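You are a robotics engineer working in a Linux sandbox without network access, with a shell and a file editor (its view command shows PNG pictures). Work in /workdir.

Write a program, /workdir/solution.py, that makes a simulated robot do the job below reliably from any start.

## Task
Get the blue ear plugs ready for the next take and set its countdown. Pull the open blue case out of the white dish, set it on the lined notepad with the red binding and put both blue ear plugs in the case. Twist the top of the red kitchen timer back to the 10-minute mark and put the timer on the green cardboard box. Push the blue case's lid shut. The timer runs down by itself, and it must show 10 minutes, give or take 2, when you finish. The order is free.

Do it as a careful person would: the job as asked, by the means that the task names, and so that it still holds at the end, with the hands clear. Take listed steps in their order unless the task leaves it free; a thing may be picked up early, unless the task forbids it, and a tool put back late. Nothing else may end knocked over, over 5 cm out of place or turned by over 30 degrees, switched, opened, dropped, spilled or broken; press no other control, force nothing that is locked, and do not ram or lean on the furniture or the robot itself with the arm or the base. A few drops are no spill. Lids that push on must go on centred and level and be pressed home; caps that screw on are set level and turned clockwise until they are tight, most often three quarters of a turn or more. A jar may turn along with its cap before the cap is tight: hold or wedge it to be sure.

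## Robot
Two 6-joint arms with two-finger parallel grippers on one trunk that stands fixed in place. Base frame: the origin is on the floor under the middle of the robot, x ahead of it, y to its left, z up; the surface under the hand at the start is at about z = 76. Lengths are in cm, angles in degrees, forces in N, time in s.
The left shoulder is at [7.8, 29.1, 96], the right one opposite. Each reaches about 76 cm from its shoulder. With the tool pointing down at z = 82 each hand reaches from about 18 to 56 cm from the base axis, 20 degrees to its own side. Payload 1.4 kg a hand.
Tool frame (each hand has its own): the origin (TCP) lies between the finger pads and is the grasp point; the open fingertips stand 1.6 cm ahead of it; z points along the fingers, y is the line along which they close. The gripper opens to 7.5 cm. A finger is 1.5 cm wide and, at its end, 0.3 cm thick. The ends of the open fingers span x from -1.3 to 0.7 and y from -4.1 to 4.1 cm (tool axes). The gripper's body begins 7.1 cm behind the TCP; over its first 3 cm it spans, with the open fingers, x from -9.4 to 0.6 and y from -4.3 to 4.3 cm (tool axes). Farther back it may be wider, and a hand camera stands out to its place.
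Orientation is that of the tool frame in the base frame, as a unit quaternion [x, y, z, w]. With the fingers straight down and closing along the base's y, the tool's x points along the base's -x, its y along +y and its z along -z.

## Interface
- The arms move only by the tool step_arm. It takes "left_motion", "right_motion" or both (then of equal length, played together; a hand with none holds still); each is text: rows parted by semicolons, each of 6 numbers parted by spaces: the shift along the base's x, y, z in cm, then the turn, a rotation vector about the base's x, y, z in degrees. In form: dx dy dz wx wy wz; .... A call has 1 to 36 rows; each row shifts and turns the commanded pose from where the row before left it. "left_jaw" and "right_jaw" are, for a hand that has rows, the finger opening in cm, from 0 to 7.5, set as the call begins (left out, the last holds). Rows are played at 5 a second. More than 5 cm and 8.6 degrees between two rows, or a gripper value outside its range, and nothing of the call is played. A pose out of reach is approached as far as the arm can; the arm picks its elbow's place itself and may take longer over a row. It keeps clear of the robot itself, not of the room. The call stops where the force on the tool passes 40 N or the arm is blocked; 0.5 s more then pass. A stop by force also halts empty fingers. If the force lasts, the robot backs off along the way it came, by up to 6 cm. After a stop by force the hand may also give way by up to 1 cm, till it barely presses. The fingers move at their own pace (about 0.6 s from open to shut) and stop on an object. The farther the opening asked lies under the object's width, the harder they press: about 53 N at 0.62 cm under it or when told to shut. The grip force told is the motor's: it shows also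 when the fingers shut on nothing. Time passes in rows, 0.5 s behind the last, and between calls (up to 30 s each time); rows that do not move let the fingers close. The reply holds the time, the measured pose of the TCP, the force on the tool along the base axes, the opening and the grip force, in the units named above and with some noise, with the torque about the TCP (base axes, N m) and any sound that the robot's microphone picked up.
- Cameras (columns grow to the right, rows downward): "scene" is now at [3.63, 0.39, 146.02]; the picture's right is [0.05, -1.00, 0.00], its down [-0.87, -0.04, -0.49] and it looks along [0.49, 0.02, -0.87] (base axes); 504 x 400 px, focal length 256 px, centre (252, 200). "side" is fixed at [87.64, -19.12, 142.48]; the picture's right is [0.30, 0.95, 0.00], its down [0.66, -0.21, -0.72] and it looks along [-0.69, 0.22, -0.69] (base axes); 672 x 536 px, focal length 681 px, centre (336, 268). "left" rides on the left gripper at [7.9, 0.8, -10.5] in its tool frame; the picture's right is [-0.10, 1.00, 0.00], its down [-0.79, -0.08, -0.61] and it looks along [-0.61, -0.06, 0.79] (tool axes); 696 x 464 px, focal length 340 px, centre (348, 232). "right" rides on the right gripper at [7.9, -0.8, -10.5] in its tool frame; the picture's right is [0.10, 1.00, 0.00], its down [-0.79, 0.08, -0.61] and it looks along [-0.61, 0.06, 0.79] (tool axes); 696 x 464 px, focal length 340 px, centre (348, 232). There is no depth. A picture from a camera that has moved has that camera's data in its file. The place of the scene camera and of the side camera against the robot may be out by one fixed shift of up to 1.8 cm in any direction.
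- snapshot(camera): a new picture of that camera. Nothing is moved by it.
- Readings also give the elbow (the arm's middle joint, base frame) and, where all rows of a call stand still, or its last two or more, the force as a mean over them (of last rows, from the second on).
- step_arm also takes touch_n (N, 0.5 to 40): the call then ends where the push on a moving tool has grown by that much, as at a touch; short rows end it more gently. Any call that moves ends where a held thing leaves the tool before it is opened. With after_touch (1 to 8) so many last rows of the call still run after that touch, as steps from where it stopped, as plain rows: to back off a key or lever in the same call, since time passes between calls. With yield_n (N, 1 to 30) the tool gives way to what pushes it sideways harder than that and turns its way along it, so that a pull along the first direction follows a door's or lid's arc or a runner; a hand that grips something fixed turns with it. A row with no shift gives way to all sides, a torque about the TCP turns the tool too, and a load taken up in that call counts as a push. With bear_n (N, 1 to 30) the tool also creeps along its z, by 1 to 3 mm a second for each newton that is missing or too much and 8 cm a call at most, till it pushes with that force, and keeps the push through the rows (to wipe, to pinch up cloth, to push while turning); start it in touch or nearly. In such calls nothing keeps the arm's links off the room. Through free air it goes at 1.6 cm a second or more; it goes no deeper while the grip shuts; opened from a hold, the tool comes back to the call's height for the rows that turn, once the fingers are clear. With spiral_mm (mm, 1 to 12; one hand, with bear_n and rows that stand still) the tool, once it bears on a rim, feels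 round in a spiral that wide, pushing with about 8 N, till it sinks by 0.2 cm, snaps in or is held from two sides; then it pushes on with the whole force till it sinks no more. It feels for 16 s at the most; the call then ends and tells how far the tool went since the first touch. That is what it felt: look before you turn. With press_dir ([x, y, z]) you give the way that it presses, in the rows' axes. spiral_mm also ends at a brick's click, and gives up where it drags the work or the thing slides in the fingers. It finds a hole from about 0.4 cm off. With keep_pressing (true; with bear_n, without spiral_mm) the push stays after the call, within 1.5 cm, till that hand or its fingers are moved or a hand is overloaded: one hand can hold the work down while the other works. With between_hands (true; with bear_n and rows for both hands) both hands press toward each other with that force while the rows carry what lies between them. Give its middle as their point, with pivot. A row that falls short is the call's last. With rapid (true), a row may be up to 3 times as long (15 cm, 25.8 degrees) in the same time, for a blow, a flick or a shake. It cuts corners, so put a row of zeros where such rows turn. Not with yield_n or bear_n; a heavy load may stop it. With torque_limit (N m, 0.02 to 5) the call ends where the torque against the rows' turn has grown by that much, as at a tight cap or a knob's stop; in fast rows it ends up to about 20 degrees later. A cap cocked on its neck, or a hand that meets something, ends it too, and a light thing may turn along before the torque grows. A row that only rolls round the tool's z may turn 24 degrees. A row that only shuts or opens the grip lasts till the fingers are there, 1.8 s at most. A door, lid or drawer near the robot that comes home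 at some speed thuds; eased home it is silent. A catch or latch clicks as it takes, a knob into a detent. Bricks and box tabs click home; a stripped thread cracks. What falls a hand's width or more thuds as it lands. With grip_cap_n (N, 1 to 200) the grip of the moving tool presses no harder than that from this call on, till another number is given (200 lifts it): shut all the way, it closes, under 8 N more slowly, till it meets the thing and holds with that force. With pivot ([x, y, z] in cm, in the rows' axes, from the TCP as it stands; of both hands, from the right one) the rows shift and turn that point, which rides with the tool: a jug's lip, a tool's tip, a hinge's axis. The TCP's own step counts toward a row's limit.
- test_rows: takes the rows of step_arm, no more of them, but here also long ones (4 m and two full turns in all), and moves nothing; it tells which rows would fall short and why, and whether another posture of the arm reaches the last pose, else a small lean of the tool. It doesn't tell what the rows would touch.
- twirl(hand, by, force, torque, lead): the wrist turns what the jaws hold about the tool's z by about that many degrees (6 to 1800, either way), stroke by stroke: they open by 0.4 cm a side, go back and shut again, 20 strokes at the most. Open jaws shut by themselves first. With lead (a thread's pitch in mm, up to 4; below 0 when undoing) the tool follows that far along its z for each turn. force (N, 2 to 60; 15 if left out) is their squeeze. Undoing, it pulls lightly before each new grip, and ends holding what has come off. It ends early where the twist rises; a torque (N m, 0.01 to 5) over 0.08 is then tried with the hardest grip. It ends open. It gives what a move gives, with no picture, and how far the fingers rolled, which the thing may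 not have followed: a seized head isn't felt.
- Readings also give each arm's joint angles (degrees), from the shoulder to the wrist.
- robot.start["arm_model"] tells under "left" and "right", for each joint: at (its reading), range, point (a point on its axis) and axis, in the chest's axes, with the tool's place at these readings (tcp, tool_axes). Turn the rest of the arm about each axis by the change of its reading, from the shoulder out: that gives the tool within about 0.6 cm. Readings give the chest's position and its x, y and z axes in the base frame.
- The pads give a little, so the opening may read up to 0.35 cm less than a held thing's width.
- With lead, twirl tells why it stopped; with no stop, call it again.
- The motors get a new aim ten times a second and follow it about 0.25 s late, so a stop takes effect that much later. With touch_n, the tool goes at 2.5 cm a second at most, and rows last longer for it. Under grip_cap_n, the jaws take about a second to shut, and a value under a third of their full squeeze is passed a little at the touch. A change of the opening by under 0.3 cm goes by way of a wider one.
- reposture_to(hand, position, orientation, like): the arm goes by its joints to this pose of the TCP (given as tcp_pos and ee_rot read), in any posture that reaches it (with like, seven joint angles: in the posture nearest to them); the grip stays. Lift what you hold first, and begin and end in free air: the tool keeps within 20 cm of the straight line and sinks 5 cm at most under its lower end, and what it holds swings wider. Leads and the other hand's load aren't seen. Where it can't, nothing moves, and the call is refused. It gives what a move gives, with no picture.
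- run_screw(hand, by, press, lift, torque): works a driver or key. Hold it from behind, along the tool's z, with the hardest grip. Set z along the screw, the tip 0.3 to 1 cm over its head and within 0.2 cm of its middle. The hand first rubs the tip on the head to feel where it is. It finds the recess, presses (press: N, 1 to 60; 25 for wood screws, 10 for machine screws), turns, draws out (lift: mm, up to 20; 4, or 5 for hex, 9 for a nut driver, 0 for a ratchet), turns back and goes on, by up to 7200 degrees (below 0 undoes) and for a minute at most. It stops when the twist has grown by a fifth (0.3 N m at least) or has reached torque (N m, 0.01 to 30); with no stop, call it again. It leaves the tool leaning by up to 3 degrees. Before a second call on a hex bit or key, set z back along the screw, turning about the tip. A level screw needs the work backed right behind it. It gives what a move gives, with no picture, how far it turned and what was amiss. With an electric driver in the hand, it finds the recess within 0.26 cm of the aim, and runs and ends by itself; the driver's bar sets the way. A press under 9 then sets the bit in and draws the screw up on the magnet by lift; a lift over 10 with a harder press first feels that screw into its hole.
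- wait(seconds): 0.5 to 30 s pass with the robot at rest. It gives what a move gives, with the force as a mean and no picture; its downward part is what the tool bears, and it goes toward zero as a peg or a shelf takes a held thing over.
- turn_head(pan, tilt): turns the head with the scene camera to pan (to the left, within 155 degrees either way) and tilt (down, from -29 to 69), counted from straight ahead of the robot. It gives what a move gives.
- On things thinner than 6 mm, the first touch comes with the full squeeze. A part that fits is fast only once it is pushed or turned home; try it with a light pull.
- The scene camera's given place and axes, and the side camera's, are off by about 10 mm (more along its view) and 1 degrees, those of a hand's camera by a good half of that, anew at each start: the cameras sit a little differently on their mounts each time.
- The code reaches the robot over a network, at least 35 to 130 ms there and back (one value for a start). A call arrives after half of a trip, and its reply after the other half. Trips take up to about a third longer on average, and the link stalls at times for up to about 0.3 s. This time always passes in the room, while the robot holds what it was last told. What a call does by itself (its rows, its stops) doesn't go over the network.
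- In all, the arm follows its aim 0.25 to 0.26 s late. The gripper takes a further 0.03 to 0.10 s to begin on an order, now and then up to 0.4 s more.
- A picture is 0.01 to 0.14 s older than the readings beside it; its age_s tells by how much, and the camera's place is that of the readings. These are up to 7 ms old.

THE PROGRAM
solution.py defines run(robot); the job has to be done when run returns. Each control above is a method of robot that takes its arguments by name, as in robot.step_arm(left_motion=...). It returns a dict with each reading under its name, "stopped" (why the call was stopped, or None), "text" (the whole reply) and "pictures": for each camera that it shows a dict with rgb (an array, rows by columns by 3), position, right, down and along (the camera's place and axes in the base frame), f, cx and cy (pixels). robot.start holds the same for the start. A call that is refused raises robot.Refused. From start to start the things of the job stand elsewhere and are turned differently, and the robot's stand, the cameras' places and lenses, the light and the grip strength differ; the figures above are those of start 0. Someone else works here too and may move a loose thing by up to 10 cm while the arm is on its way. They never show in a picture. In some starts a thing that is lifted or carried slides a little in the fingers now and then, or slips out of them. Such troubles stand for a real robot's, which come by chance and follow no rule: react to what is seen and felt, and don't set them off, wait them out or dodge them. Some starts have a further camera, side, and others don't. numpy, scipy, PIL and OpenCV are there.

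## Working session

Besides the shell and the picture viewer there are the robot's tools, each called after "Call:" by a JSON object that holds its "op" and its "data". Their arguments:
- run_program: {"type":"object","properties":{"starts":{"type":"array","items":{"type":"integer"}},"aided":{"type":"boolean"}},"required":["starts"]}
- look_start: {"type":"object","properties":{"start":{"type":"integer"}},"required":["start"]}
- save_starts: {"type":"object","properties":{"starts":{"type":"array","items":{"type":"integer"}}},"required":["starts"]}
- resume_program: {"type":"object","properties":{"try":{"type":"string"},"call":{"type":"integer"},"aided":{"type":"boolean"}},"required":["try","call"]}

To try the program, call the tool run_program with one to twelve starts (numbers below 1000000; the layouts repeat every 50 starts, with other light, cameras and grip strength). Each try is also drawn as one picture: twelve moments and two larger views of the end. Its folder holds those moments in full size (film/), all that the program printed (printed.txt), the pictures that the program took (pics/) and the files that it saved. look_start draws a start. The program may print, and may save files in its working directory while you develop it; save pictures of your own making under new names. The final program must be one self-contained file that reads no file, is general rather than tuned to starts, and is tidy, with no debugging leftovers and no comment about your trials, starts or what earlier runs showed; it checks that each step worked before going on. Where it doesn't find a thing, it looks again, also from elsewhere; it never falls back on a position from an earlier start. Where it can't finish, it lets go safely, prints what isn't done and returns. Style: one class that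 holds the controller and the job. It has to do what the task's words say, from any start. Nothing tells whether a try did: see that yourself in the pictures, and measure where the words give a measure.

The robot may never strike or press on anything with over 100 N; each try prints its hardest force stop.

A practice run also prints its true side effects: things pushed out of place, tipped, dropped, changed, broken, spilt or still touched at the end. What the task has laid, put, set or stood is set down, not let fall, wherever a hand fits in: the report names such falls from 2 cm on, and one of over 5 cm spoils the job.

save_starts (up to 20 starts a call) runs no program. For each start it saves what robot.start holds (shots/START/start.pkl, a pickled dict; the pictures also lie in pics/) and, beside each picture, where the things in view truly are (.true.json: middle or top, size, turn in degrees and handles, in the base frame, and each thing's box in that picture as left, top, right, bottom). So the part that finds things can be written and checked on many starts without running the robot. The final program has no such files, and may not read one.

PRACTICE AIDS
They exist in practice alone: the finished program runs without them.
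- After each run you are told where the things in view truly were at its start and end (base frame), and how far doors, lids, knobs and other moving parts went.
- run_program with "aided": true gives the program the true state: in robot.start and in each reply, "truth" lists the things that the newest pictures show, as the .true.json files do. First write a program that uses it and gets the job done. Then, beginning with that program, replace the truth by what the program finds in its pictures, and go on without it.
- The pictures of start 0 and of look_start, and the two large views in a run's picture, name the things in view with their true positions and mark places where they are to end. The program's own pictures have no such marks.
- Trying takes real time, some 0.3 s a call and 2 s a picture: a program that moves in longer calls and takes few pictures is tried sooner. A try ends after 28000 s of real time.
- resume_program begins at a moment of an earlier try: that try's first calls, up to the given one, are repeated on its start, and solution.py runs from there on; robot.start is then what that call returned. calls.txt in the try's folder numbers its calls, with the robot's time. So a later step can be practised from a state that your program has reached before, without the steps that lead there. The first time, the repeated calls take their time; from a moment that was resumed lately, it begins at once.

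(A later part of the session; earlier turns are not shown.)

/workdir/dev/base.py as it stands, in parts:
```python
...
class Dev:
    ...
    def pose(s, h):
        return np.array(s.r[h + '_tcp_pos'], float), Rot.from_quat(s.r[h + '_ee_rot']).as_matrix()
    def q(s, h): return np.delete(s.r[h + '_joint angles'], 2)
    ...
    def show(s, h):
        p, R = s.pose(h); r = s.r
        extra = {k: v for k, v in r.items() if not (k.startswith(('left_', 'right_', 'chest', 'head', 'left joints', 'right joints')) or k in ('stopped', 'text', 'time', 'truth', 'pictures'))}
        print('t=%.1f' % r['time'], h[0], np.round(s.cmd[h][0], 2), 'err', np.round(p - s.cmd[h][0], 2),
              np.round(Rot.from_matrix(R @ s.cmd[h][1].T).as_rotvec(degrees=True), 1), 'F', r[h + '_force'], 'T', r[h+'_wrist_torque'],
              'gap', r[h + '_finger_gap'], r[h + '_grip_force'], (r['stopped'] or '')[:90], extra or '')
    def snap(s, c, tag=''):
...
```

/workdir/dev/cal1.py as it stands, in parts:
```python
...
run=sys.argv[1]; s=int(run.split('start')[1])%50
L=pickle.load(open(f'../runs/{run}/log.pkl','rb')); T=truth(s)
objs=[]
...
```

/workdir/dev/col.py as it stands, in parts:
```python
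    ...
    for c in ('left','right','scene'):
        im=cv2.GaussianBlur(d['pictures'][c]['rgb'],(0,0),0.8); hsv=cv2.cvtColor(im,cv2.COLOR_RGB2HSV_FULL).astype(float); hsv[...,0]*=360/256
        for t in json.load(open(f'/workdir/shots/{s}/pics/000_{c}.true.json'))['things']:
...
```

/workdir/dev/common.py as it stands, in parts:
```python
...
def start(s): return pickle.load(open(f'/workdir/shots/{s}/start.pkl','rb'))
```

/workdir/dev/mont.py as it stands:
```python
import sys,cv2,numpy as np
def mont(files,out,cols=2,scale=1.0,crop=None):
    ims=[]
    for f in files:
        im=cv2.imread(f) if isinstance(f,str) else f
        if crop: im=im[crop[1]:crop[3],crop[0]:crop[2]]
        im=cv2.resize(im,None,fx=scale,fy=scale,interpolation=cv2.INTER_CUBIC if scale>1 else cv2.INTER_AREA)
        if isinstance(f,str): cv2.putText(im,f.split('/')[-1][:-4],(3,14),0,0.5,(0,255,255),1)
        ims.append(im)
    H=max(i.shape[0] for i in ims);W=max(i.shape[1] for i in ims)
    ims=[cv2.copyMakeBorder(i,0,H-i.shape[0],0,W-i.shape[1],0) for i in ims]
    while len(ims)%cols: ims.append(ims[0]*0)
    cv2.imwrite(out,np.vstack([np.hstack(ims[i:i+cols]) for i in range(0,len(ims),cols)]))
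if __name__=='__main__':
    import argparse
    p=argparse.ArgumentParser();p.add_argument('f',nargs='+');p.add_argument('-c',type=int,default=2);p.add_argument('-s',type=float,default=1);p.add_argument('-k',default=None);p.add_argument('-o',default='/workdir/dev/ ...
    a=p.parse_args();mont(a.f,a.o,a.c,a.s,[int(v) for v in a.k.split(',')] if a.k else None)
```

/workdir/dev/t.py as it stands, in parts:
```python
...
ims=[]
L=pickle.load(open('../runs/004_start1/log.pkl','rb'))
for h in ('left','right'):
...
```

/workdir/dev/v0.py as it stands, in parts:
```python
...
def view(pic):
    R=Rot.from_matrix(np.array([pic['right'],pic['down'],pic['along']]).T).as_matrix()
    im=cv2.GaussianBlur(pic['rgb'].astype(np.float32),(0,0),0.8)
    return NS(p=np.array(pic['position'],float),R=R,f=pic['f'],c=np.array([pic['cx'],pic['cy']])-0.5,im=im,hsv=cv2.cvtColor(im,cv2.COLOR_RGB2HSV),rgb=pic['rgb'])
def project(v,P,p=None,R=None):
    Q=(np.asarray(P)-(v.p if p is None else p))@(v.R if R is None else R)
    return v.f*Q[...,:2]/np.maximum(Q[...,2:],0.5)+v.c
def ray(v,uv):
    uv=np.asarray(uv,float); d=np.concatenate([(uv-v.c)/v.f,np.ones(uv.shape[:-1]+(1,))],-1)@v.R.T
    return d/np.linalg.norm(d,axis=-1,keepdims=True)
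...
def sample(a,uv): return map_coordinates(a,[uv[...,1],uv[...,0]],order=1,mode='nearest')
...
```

View /workdir/dev/m.png

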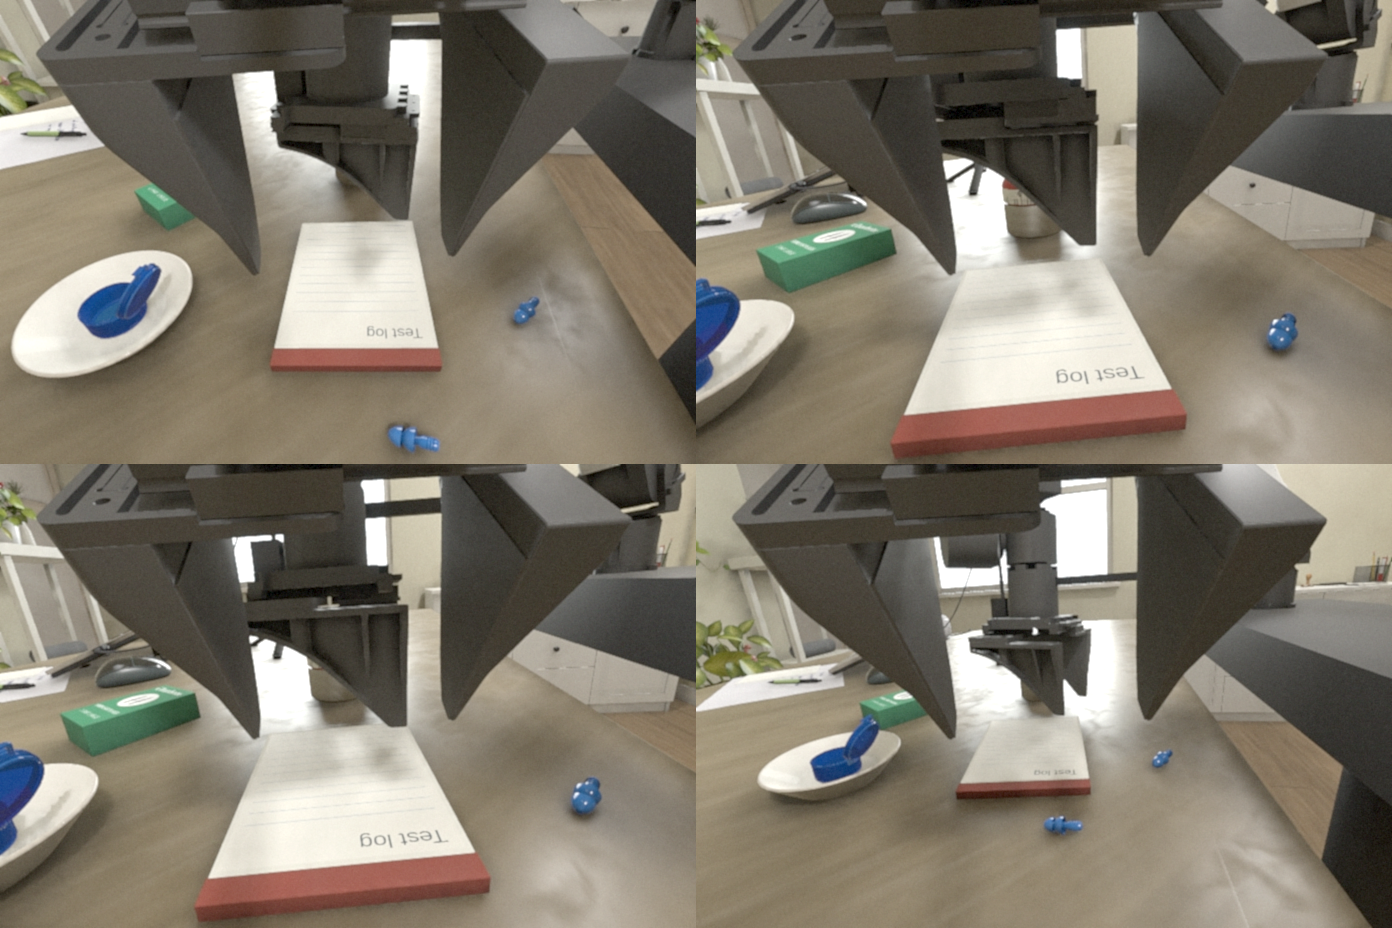

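```bash
cd /workdir/dev; cat > fing.py <<'E'
from v0 import *; from common import *
from mont import mont
import time
def nominal(pic,r,h):
    v=view(pic); R=Rot.from_quat(r[h+'_ee_rot']).as_matrix(); p=np.array(r[h+'_tcp_pos'])
    return R.T@(v.p-p),R.T@v.R
NOM={}
for h in ('left','right'):
    N=[]
    for s in range(40):
        d=start(s);N.append(nominal(d['pictures'][h],d,h))
    NOM[h]=NS(p=np.mean([n[0] for n in N],0),R=Rot.from_matrix([n[1] for n in N]).mean().as_matrix(),f=340.5,c=np.array([347.5,231.5]))
    print(h,NOM[h].p,np.std([n[0] for n in N],0),NOM[h].R.T.round(4).tolist())
def outline(g,gap):
    xf,t0,t1,z1,t2,xb,xb2,zt,w0=g
    L=np.array([[xf,t2,-4.2],[xf,t1,z1],[xf,t0,zt],[xf,0,zt],[xb,0,zt],[xb2,0,-2.5]])
    P=[];T=[]
    for a,b,n in zip(L[:-1],L[1:],(16,10,2,6,20)):
        k=(np.arange(n)+.5)/n*.8+.1; P.append(a+(b-a)*k[:,None]); T.append(np.tile((b-a)/np.linalg.norm(b-a),(n,1)))
    P=np.vstack(P)+[0,gap/2+w0,0];T=np.vstack(T)
    return np.vstack([P,P*[1,-1,1]]),np.vstack([T,-T*[1,-1,1]])
def cam(h,x): return NOM[h].p+NOM[h].R@x[:3],NOM[h].R@Rot.from_rotvec(x[3:],degrees=True).as_matrix()
def pn(h,x,g,gap):
    P,T=outline(g,gap);p,R=cam(h,x);u=project(NOM[h],P,p,R);t=project(NOM[h],P+.01*T,p,R)-u
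    n=np.c_[-t[:,1],t[:,0]];return u,n/np.linalg.norm(n,axis=1)[:,None]
def edges(h,x,g,gap,gray,rng):
    u,n=pn(h,x,g,gap);o=np.arange(-rng,rng+.01,.125)
    d=gaussian_filter1d(sample(gray,u[:,None]+n[:,None]*o[:,None]),5,axis=1,order=1,mode='nearest')*8
    return u+n*o[d.argmax(1)][:,None],n,d.max(1)>1.5
def fit(h,rgb,g,gap=7.5):
    gray=cv2.GaussianBlur(rgb[...,:2].mean(2).astype(np.float32),(0,0),0.8)
    lg=cv2.GaussianBlur(np.log(np.minimum(gray,130)+10),(0,0),2.5);gy,gx=np.gradient(lg)
    G=np.stack(np.meshgrid(np.arange(-1.5,1.51,.1),np.arange(-1.5,1.51,.1),np.arange(-3.6,3.61,.3)),-1).reshape(-1,3)
    Q=((outline(g,gap)[0]-NOM[h].p)@NOM[h].R)[None,::2]-G[:,None];u=np.clip((340.5*Q[...,:2]/Q[...,2:]+[348,232]).astype(int),0,[695,463])
    n=pn(h,np.zeros(6),g,gap)[1][::2]
    sc=np.clip(gx[u[...,1],u[...,0]]*n[:,0]+gy[u[...,1],u[...,0]]*n[:,1],-.06,.06).mean(1)
    x=np.r_[G[sc.argmax()],0,0,0]
    for rng in (6,3,2):
        e,n,ok=edges(h,x,g,gap,gray,rng)
        f=lambda x:np.r_[((pn(h,x,g,gap)[0]-e)*n).sum(1)[ok],x[3:]*1.0]
        x=least_squares(f,x,loss='cauchy',f_scale=.5).x
    return x,gray,np.median(abs(f(x))),sc.max()
v=NOM['left'];v0=NS(p=v.p+[0,0,.4],R=Rot.from_rotvec([-.88,-.15,0],degrees=True).as_matrix()@v.R,f=v.f,c=v.c)
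def bp(u,ax,val):
    d=ray(v0,(np.array(u)+.5)/2.2-.5+[20,170]);return v0.p+d*(val-v0.p[ax])/d[ax]
for u in [(498,84),(515,130),(516,400),(330,438)]: print(bp(u,1,-3.75))
for u in [(919,42),(914,90),(976,484),(1100,382)]: print(bp(u,1,3.75))
for u in [(488,85),(415,187),(147,447),(101,520),(931,41),(1008,132),(1240,312),(1406,525)]: print(bp(u,0,.6))
if __name__=='__main__':
  g=np.array([.6,.2,.5,-.8,2.0,-.5,-3.0,1.6,0.])
  D=[]
  for s in range(40):
    d=start(s)
    for h in NOM: D.append((h,s,d['pictures'][h]['rgb'],[]))
  for run in ('004_start1','004_start25'):
    L=pickle.load(open(f'../runs/{run}/log.pkl','rb'))
    for h in NOM: D.append((h,run,np.mean([e['pic']['rgb'] for e in L if e['cam']==h and e['tag']=='cal'],0),[(e['r'][h+'_finger_gap'],cv2.GaussianBlur(e['pic']['rgb'][...,:2].mean(2),(0,0),.8)) for e in L if e['cam']==h and e['tag']=='jaw'][:3]))
  for it in range(3):
    F=[fit(h,rgb,g) for h,s,rgb,_ in D]
    E=[[(gap,)+edges(d[0],f[0],g,gap,gr,4 if it==0 else 2.5) for gap,gr in [(7.5,f[1])]+d[3]*3] for d,f in zip(D,F)]
    from scipy.sparse import lil_matrix
    def res(z):
        X=z[9:].reshape(-1,6)
        return [np.concatenate([((pn(d[0],x,z[:9],gap)[0]-e)*n).sum(1)*ok for gap,e,n,ok in es]+[x*[.3,.3,.1,.3,.3,.3]]) for d,x,es in zip(D,X,E)]
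    z=np.r_[g,np.ravel([f[0] for f in F])];r=res(z);S=lil_matrix((sum(map(len,r))+1,len(z)));i=0
    for k,a in enumerate(r): S[i:i+len(a),:9]=1;S[i:i+len(a),9+6*k:15+6*k]=1;i+=len(a)
    S[-1,:9]=1
    z=least_squares(lambda z:np.r_[np.concatenate(res(z)),(z[7]-1.6)*10],z,jac_sparsity=S,loss='soft_l1',f_scale=.4,max_nfev=25,x_scale='jac').x
    g=z[:9];X=z[9:].reshape(-1,6);print(g.round(3).tolist(),'mean',X.mean(0),'sd',X.std(0),'max',abs(X).max(0),'res',np.percentile([np.median(abs(a)) for a in res(z)],[50,90,100]),'score',min(f[3] for f in F))
  for d,x in zip(D,X):
    if d[1] in (1,25) or d[3]: print(d[:2],x,NOM[d[0]].R@x[:3],NOM[d[0]].R@x[3:])
E
time python3 fing.py
```

```text
left [  7.9    0.77 -10.49] [0.09 0.05 0.09] [[-0.0973, 0.9953, 0.0002], [-0.787, -0.0768, -0.6121], [-0.6092, -0.0597, 0.7908]]
right [  7.92  -0.79 -10.46] [0.06 0.05 0.02] [[0.0971, 0.9953, -0.0001], [-0.7872, 0.0767, -0.6119], [-0.609, 0.0595, 0.7909]]
[ 0.84 -3.75  1.11]
[-0.25 -3.75  1.18]
[-3.21 -3.75 -2.63]
[ 1.32 -3.75 -5.95]
[0.81 3.75 1.28]
[-0.28  3.75  1.38]
[-4.07  3.75 -4.15]
[ 1.5   3.75 -6.04]
[ 0.6  -4.09  1.49]
[ 0.6  -4.61 -1.27]
[ 0.6  -6.39 -5.46]
[ 0.6  -6.39 -6.27]
[0.6  4.05 1.61]
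[ 0.6   4.56 -1.16]
[ 0.6   6.03 -4.71]
[ 0.6   6.16 -7.07]
[0.707, 0.186, 0.64, -0.896, 2.006, -0.428, -3.539, 1.755, 0.028] mean [-0.08 -0.14 -0.   -0.13  0.43 -0.12] sd [0.67 0.39 0.68 0.41 2.05 0.86] max [2.29 1.03 2.17 1.19 7.7  3.05] res [0.19 0.27 0.36] score 0.04283364816769658
[0.774, 0.229, 0.712, -1.131, 1.973, -0.578, -3.543, 1.672, 0.033] mean [ 0.01 -0.09 -0.    0.45  0.1   0.04] sd [0.35 0.38 0.68 0.32 0.47 0.37] max [1.03 1.   2.18 1.21 1.51 1.07] res [0.12 0.15 0.19] score 0.04304367866451392
[0.836, 0.269, 0.729, -1.195, 1.932, -0.525, -3.43, 1.591, 0.031] mean [ 0.02  0.01 -0.1   1.01  0.08  0.05] sd [0.33 0.38 0.68 0.32 0.44 0.34] max [1.02 0.9  2.09 1.82 0.99 0.88] res [0.12 0.17 0.2 ] score 0.0431003214182324
('left', 1) [ 0.15 -0.25  0.38  0.77  0.21  0.76] [-0.05  0.15  0.45] [-0.7   0.71  0.48]
('right', 1) [ 0.15  0.03  0.25  1.36  0.25 -0.16] [-0.17  0.17  0.18] [ 0.03  1.36 -0.28]
('left', 25) [ 0.06  0.25 -1.53  1.21 -0.08  0.09] [ 0.73  0.13 -1.36] [-0.11  1.21  0.13]
('right', 25) [ 0.47 -0.6   0.84  1.29  0.6   0.29] [0.01 0.47 1.03] [-0.52  1.34 -0.14]
('left', '004_start1') [ 0.11 -0.19  0.38  1.08  0.36  0.75] [-0.09  0.1   0.42] [-0.85  1.01  0.37]
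('right', '004_start1') [ 0.18  0.09  0.26  1.65  0.17 -0.09] [-0.21  0.2   0.15] [ 0.08  1.65 -0.17]
('left', '004_start25') [-0.04  0.29 -1.52  1.38  0.28 -0.03] [ 0.71  0.03 -1.38] [-0.33  1.35 -0.19]
('right', '004_start25') [ 0.45 -0.55  0.82  1.52  0.7   0.3 ] [-0.03  0.45  0.99] [-0.58  1.59 -0.19]
real	1m7.505s
user	1m11.979s
sys	0m3.467s
```

```bash
cd /workdir/dev; python3 - <<'E'
import re
s=open('fing.py').read()
s=s.replace("xf,t0,t1,z1,t2,xb,xb2,zt,w0=g","xf,t0,t1,z1,t2,xb,xb2,zt,w0,x1,x2,zb=g").replace("[[xf,t2,-4.2],[xf,t1,z1],[xf,t0,zt],[xf,0,zt],[xb,0,zt]","[[x2,t2,-4.2],[x1,t1,z1],[xf,t0,zt],[xf,0,zt],[xb,0,zb]")
s=s.replace("g=np.array([.6,.2,.5,-.8,2.0,-.5,-3.0,1.6,0.])","g=np.array([.62,.27,.73,-1.25,1.95,-.65,-3.55,1.55,0.03,.62,.62,1.55])")
s=s.replace("z[9:]","z[12:]").replace("z[:9]","z[:12]").replace(",:9]",",:12]").replace("9+6*k:15+6*k","12+6*k:18+6*k").replace("x*[.3,.3,.1,.3,.3,.3]","x*[.6,.6,.3,.8,.8,.8]").replace("range(3):\n    F","range(4):\n    F")
s+="""
  ims=[]
  for k in (80,81,82,0,1,29):
    d=D[k];im=(np.clip(d[2]/150,0,1)*255).astype(np.uint8)[165:300,190:510,::-1];im=cv2.resize(im,None,fx=2.5,fy=2.5,interpolation=cv2.INTER_CUBIC)
    for u in (pn(d[0],X[k],g,7.5)[0]-[190,165]+.5)*2.5-.5: cv2.circle(im,tuple(np.round(u).astype(int)),1,(0,0,255),-1)
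    ims.append(im)
  mont(ims,'m.png',2)
"""
open('fing.py','w').write(s)
E
python3 fing.py | tail -12
```

```text
[0.481, 0.27, 0.713, -1.225, 1.94, -0.851, -3.683, 1.589, 0.034, 0.561, 0.581, 1.604] mean [ 0.02  0.03  0.09 -0.    0.07  0.06] sd [0.32 0.37 0.69 0.32 0.35 0.35] max [0.98 0.87 2.28 0.79 0.73 0.89] res [0.12 0.17 0.2 ] score 0.0425840966358711
[0.488, 0.27, 0.712, -1.22, 1.938, -0.858, -3.673, 1.601, 0.035, 0.572, 0.593, 1.603] mean [ 0.02  0.02  0.09 -0.01  0.07  0.06] sd [0.32 0.37 0.69 0.32 0.33 0.35] max [0.97 0.88 2.28 0.8  0.76 0.91] res [0.13 0.14 0.21] score 0.04276950461028082
[0.497, 0.271, 0.711, -1.222, 1.934, -0.852, -3.66, 1.601, 0.035, 0.583, 0.606, 1.598] mean [ 0.02  0.01  0.08 -0.01  0.07  0.06] sd [0.32 0.37 0.69 0.32 0.33 0.35] max [0.97 0.88 2.27 0.79 0.76 0.91] res [0.13 0.14 0.21] score 0.04287693081543105
[0.506, 0.271, 0.711, -1.223, 1.935, -0.845, -3.651, 1.602, 0.035, 0.593, 0.615, 1.596] mean [ 0.02  0.    0.07 -0.01  0.07  0.05] sd [0.32 0.37 0.69 0.32 0.33 0.35] max [0.97 0.89 2.26 0.79 0.75 0.91] res [0.13 0.15 0.21] score 0.04299373476640857
('left', 1) [ 0.15 -0.23  0.55 -0.21  0.33  0.82] [-0.17  0.14  0.58] [-0.74 -0.29  0.44]
('right', 1) [ 0.15  0.04  0.43  0.34  0.13 -0.21] [-0.27  0.18  0.32] [ 0.06  0.33 -0.25]
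('left', 25) [ 0.06  0.22 -1.36  0.16  0.02  0.19] [ 0.65  0.13 -1.21] [-0.14  0.15  0.14]
('right', 25) [ 0.45 -0.59  1.03  0.27  0.53  0.23] [-0.12  0.47  1.17] [-0.53  0.33 -0.15]
('left', '004_start1') [ 0.11 -0.18  0.55  0.05  0.51  0.78] [-0.2   0.09  0.55] [-0.88 -0.04  0.31]
('right', '004_start1') [ 0.18  0.09  0.42  0.6   0.06 -0.14] [-0.31  0.21  0.28] [ 0.09  0.59 -0.15]
('left', '004_start25') [-0.05  0.25 -1.36  0.32  0.39  0.02] [ 0.64  0.02 -1.23] [-0.35  0.28 -0.23]
('right', '004_start25') [ 0.44 -0.53  1.    0.49  0.61  0.23] [-0.15  0.45  1.11] [-0.57  0.55 -0.19]
```

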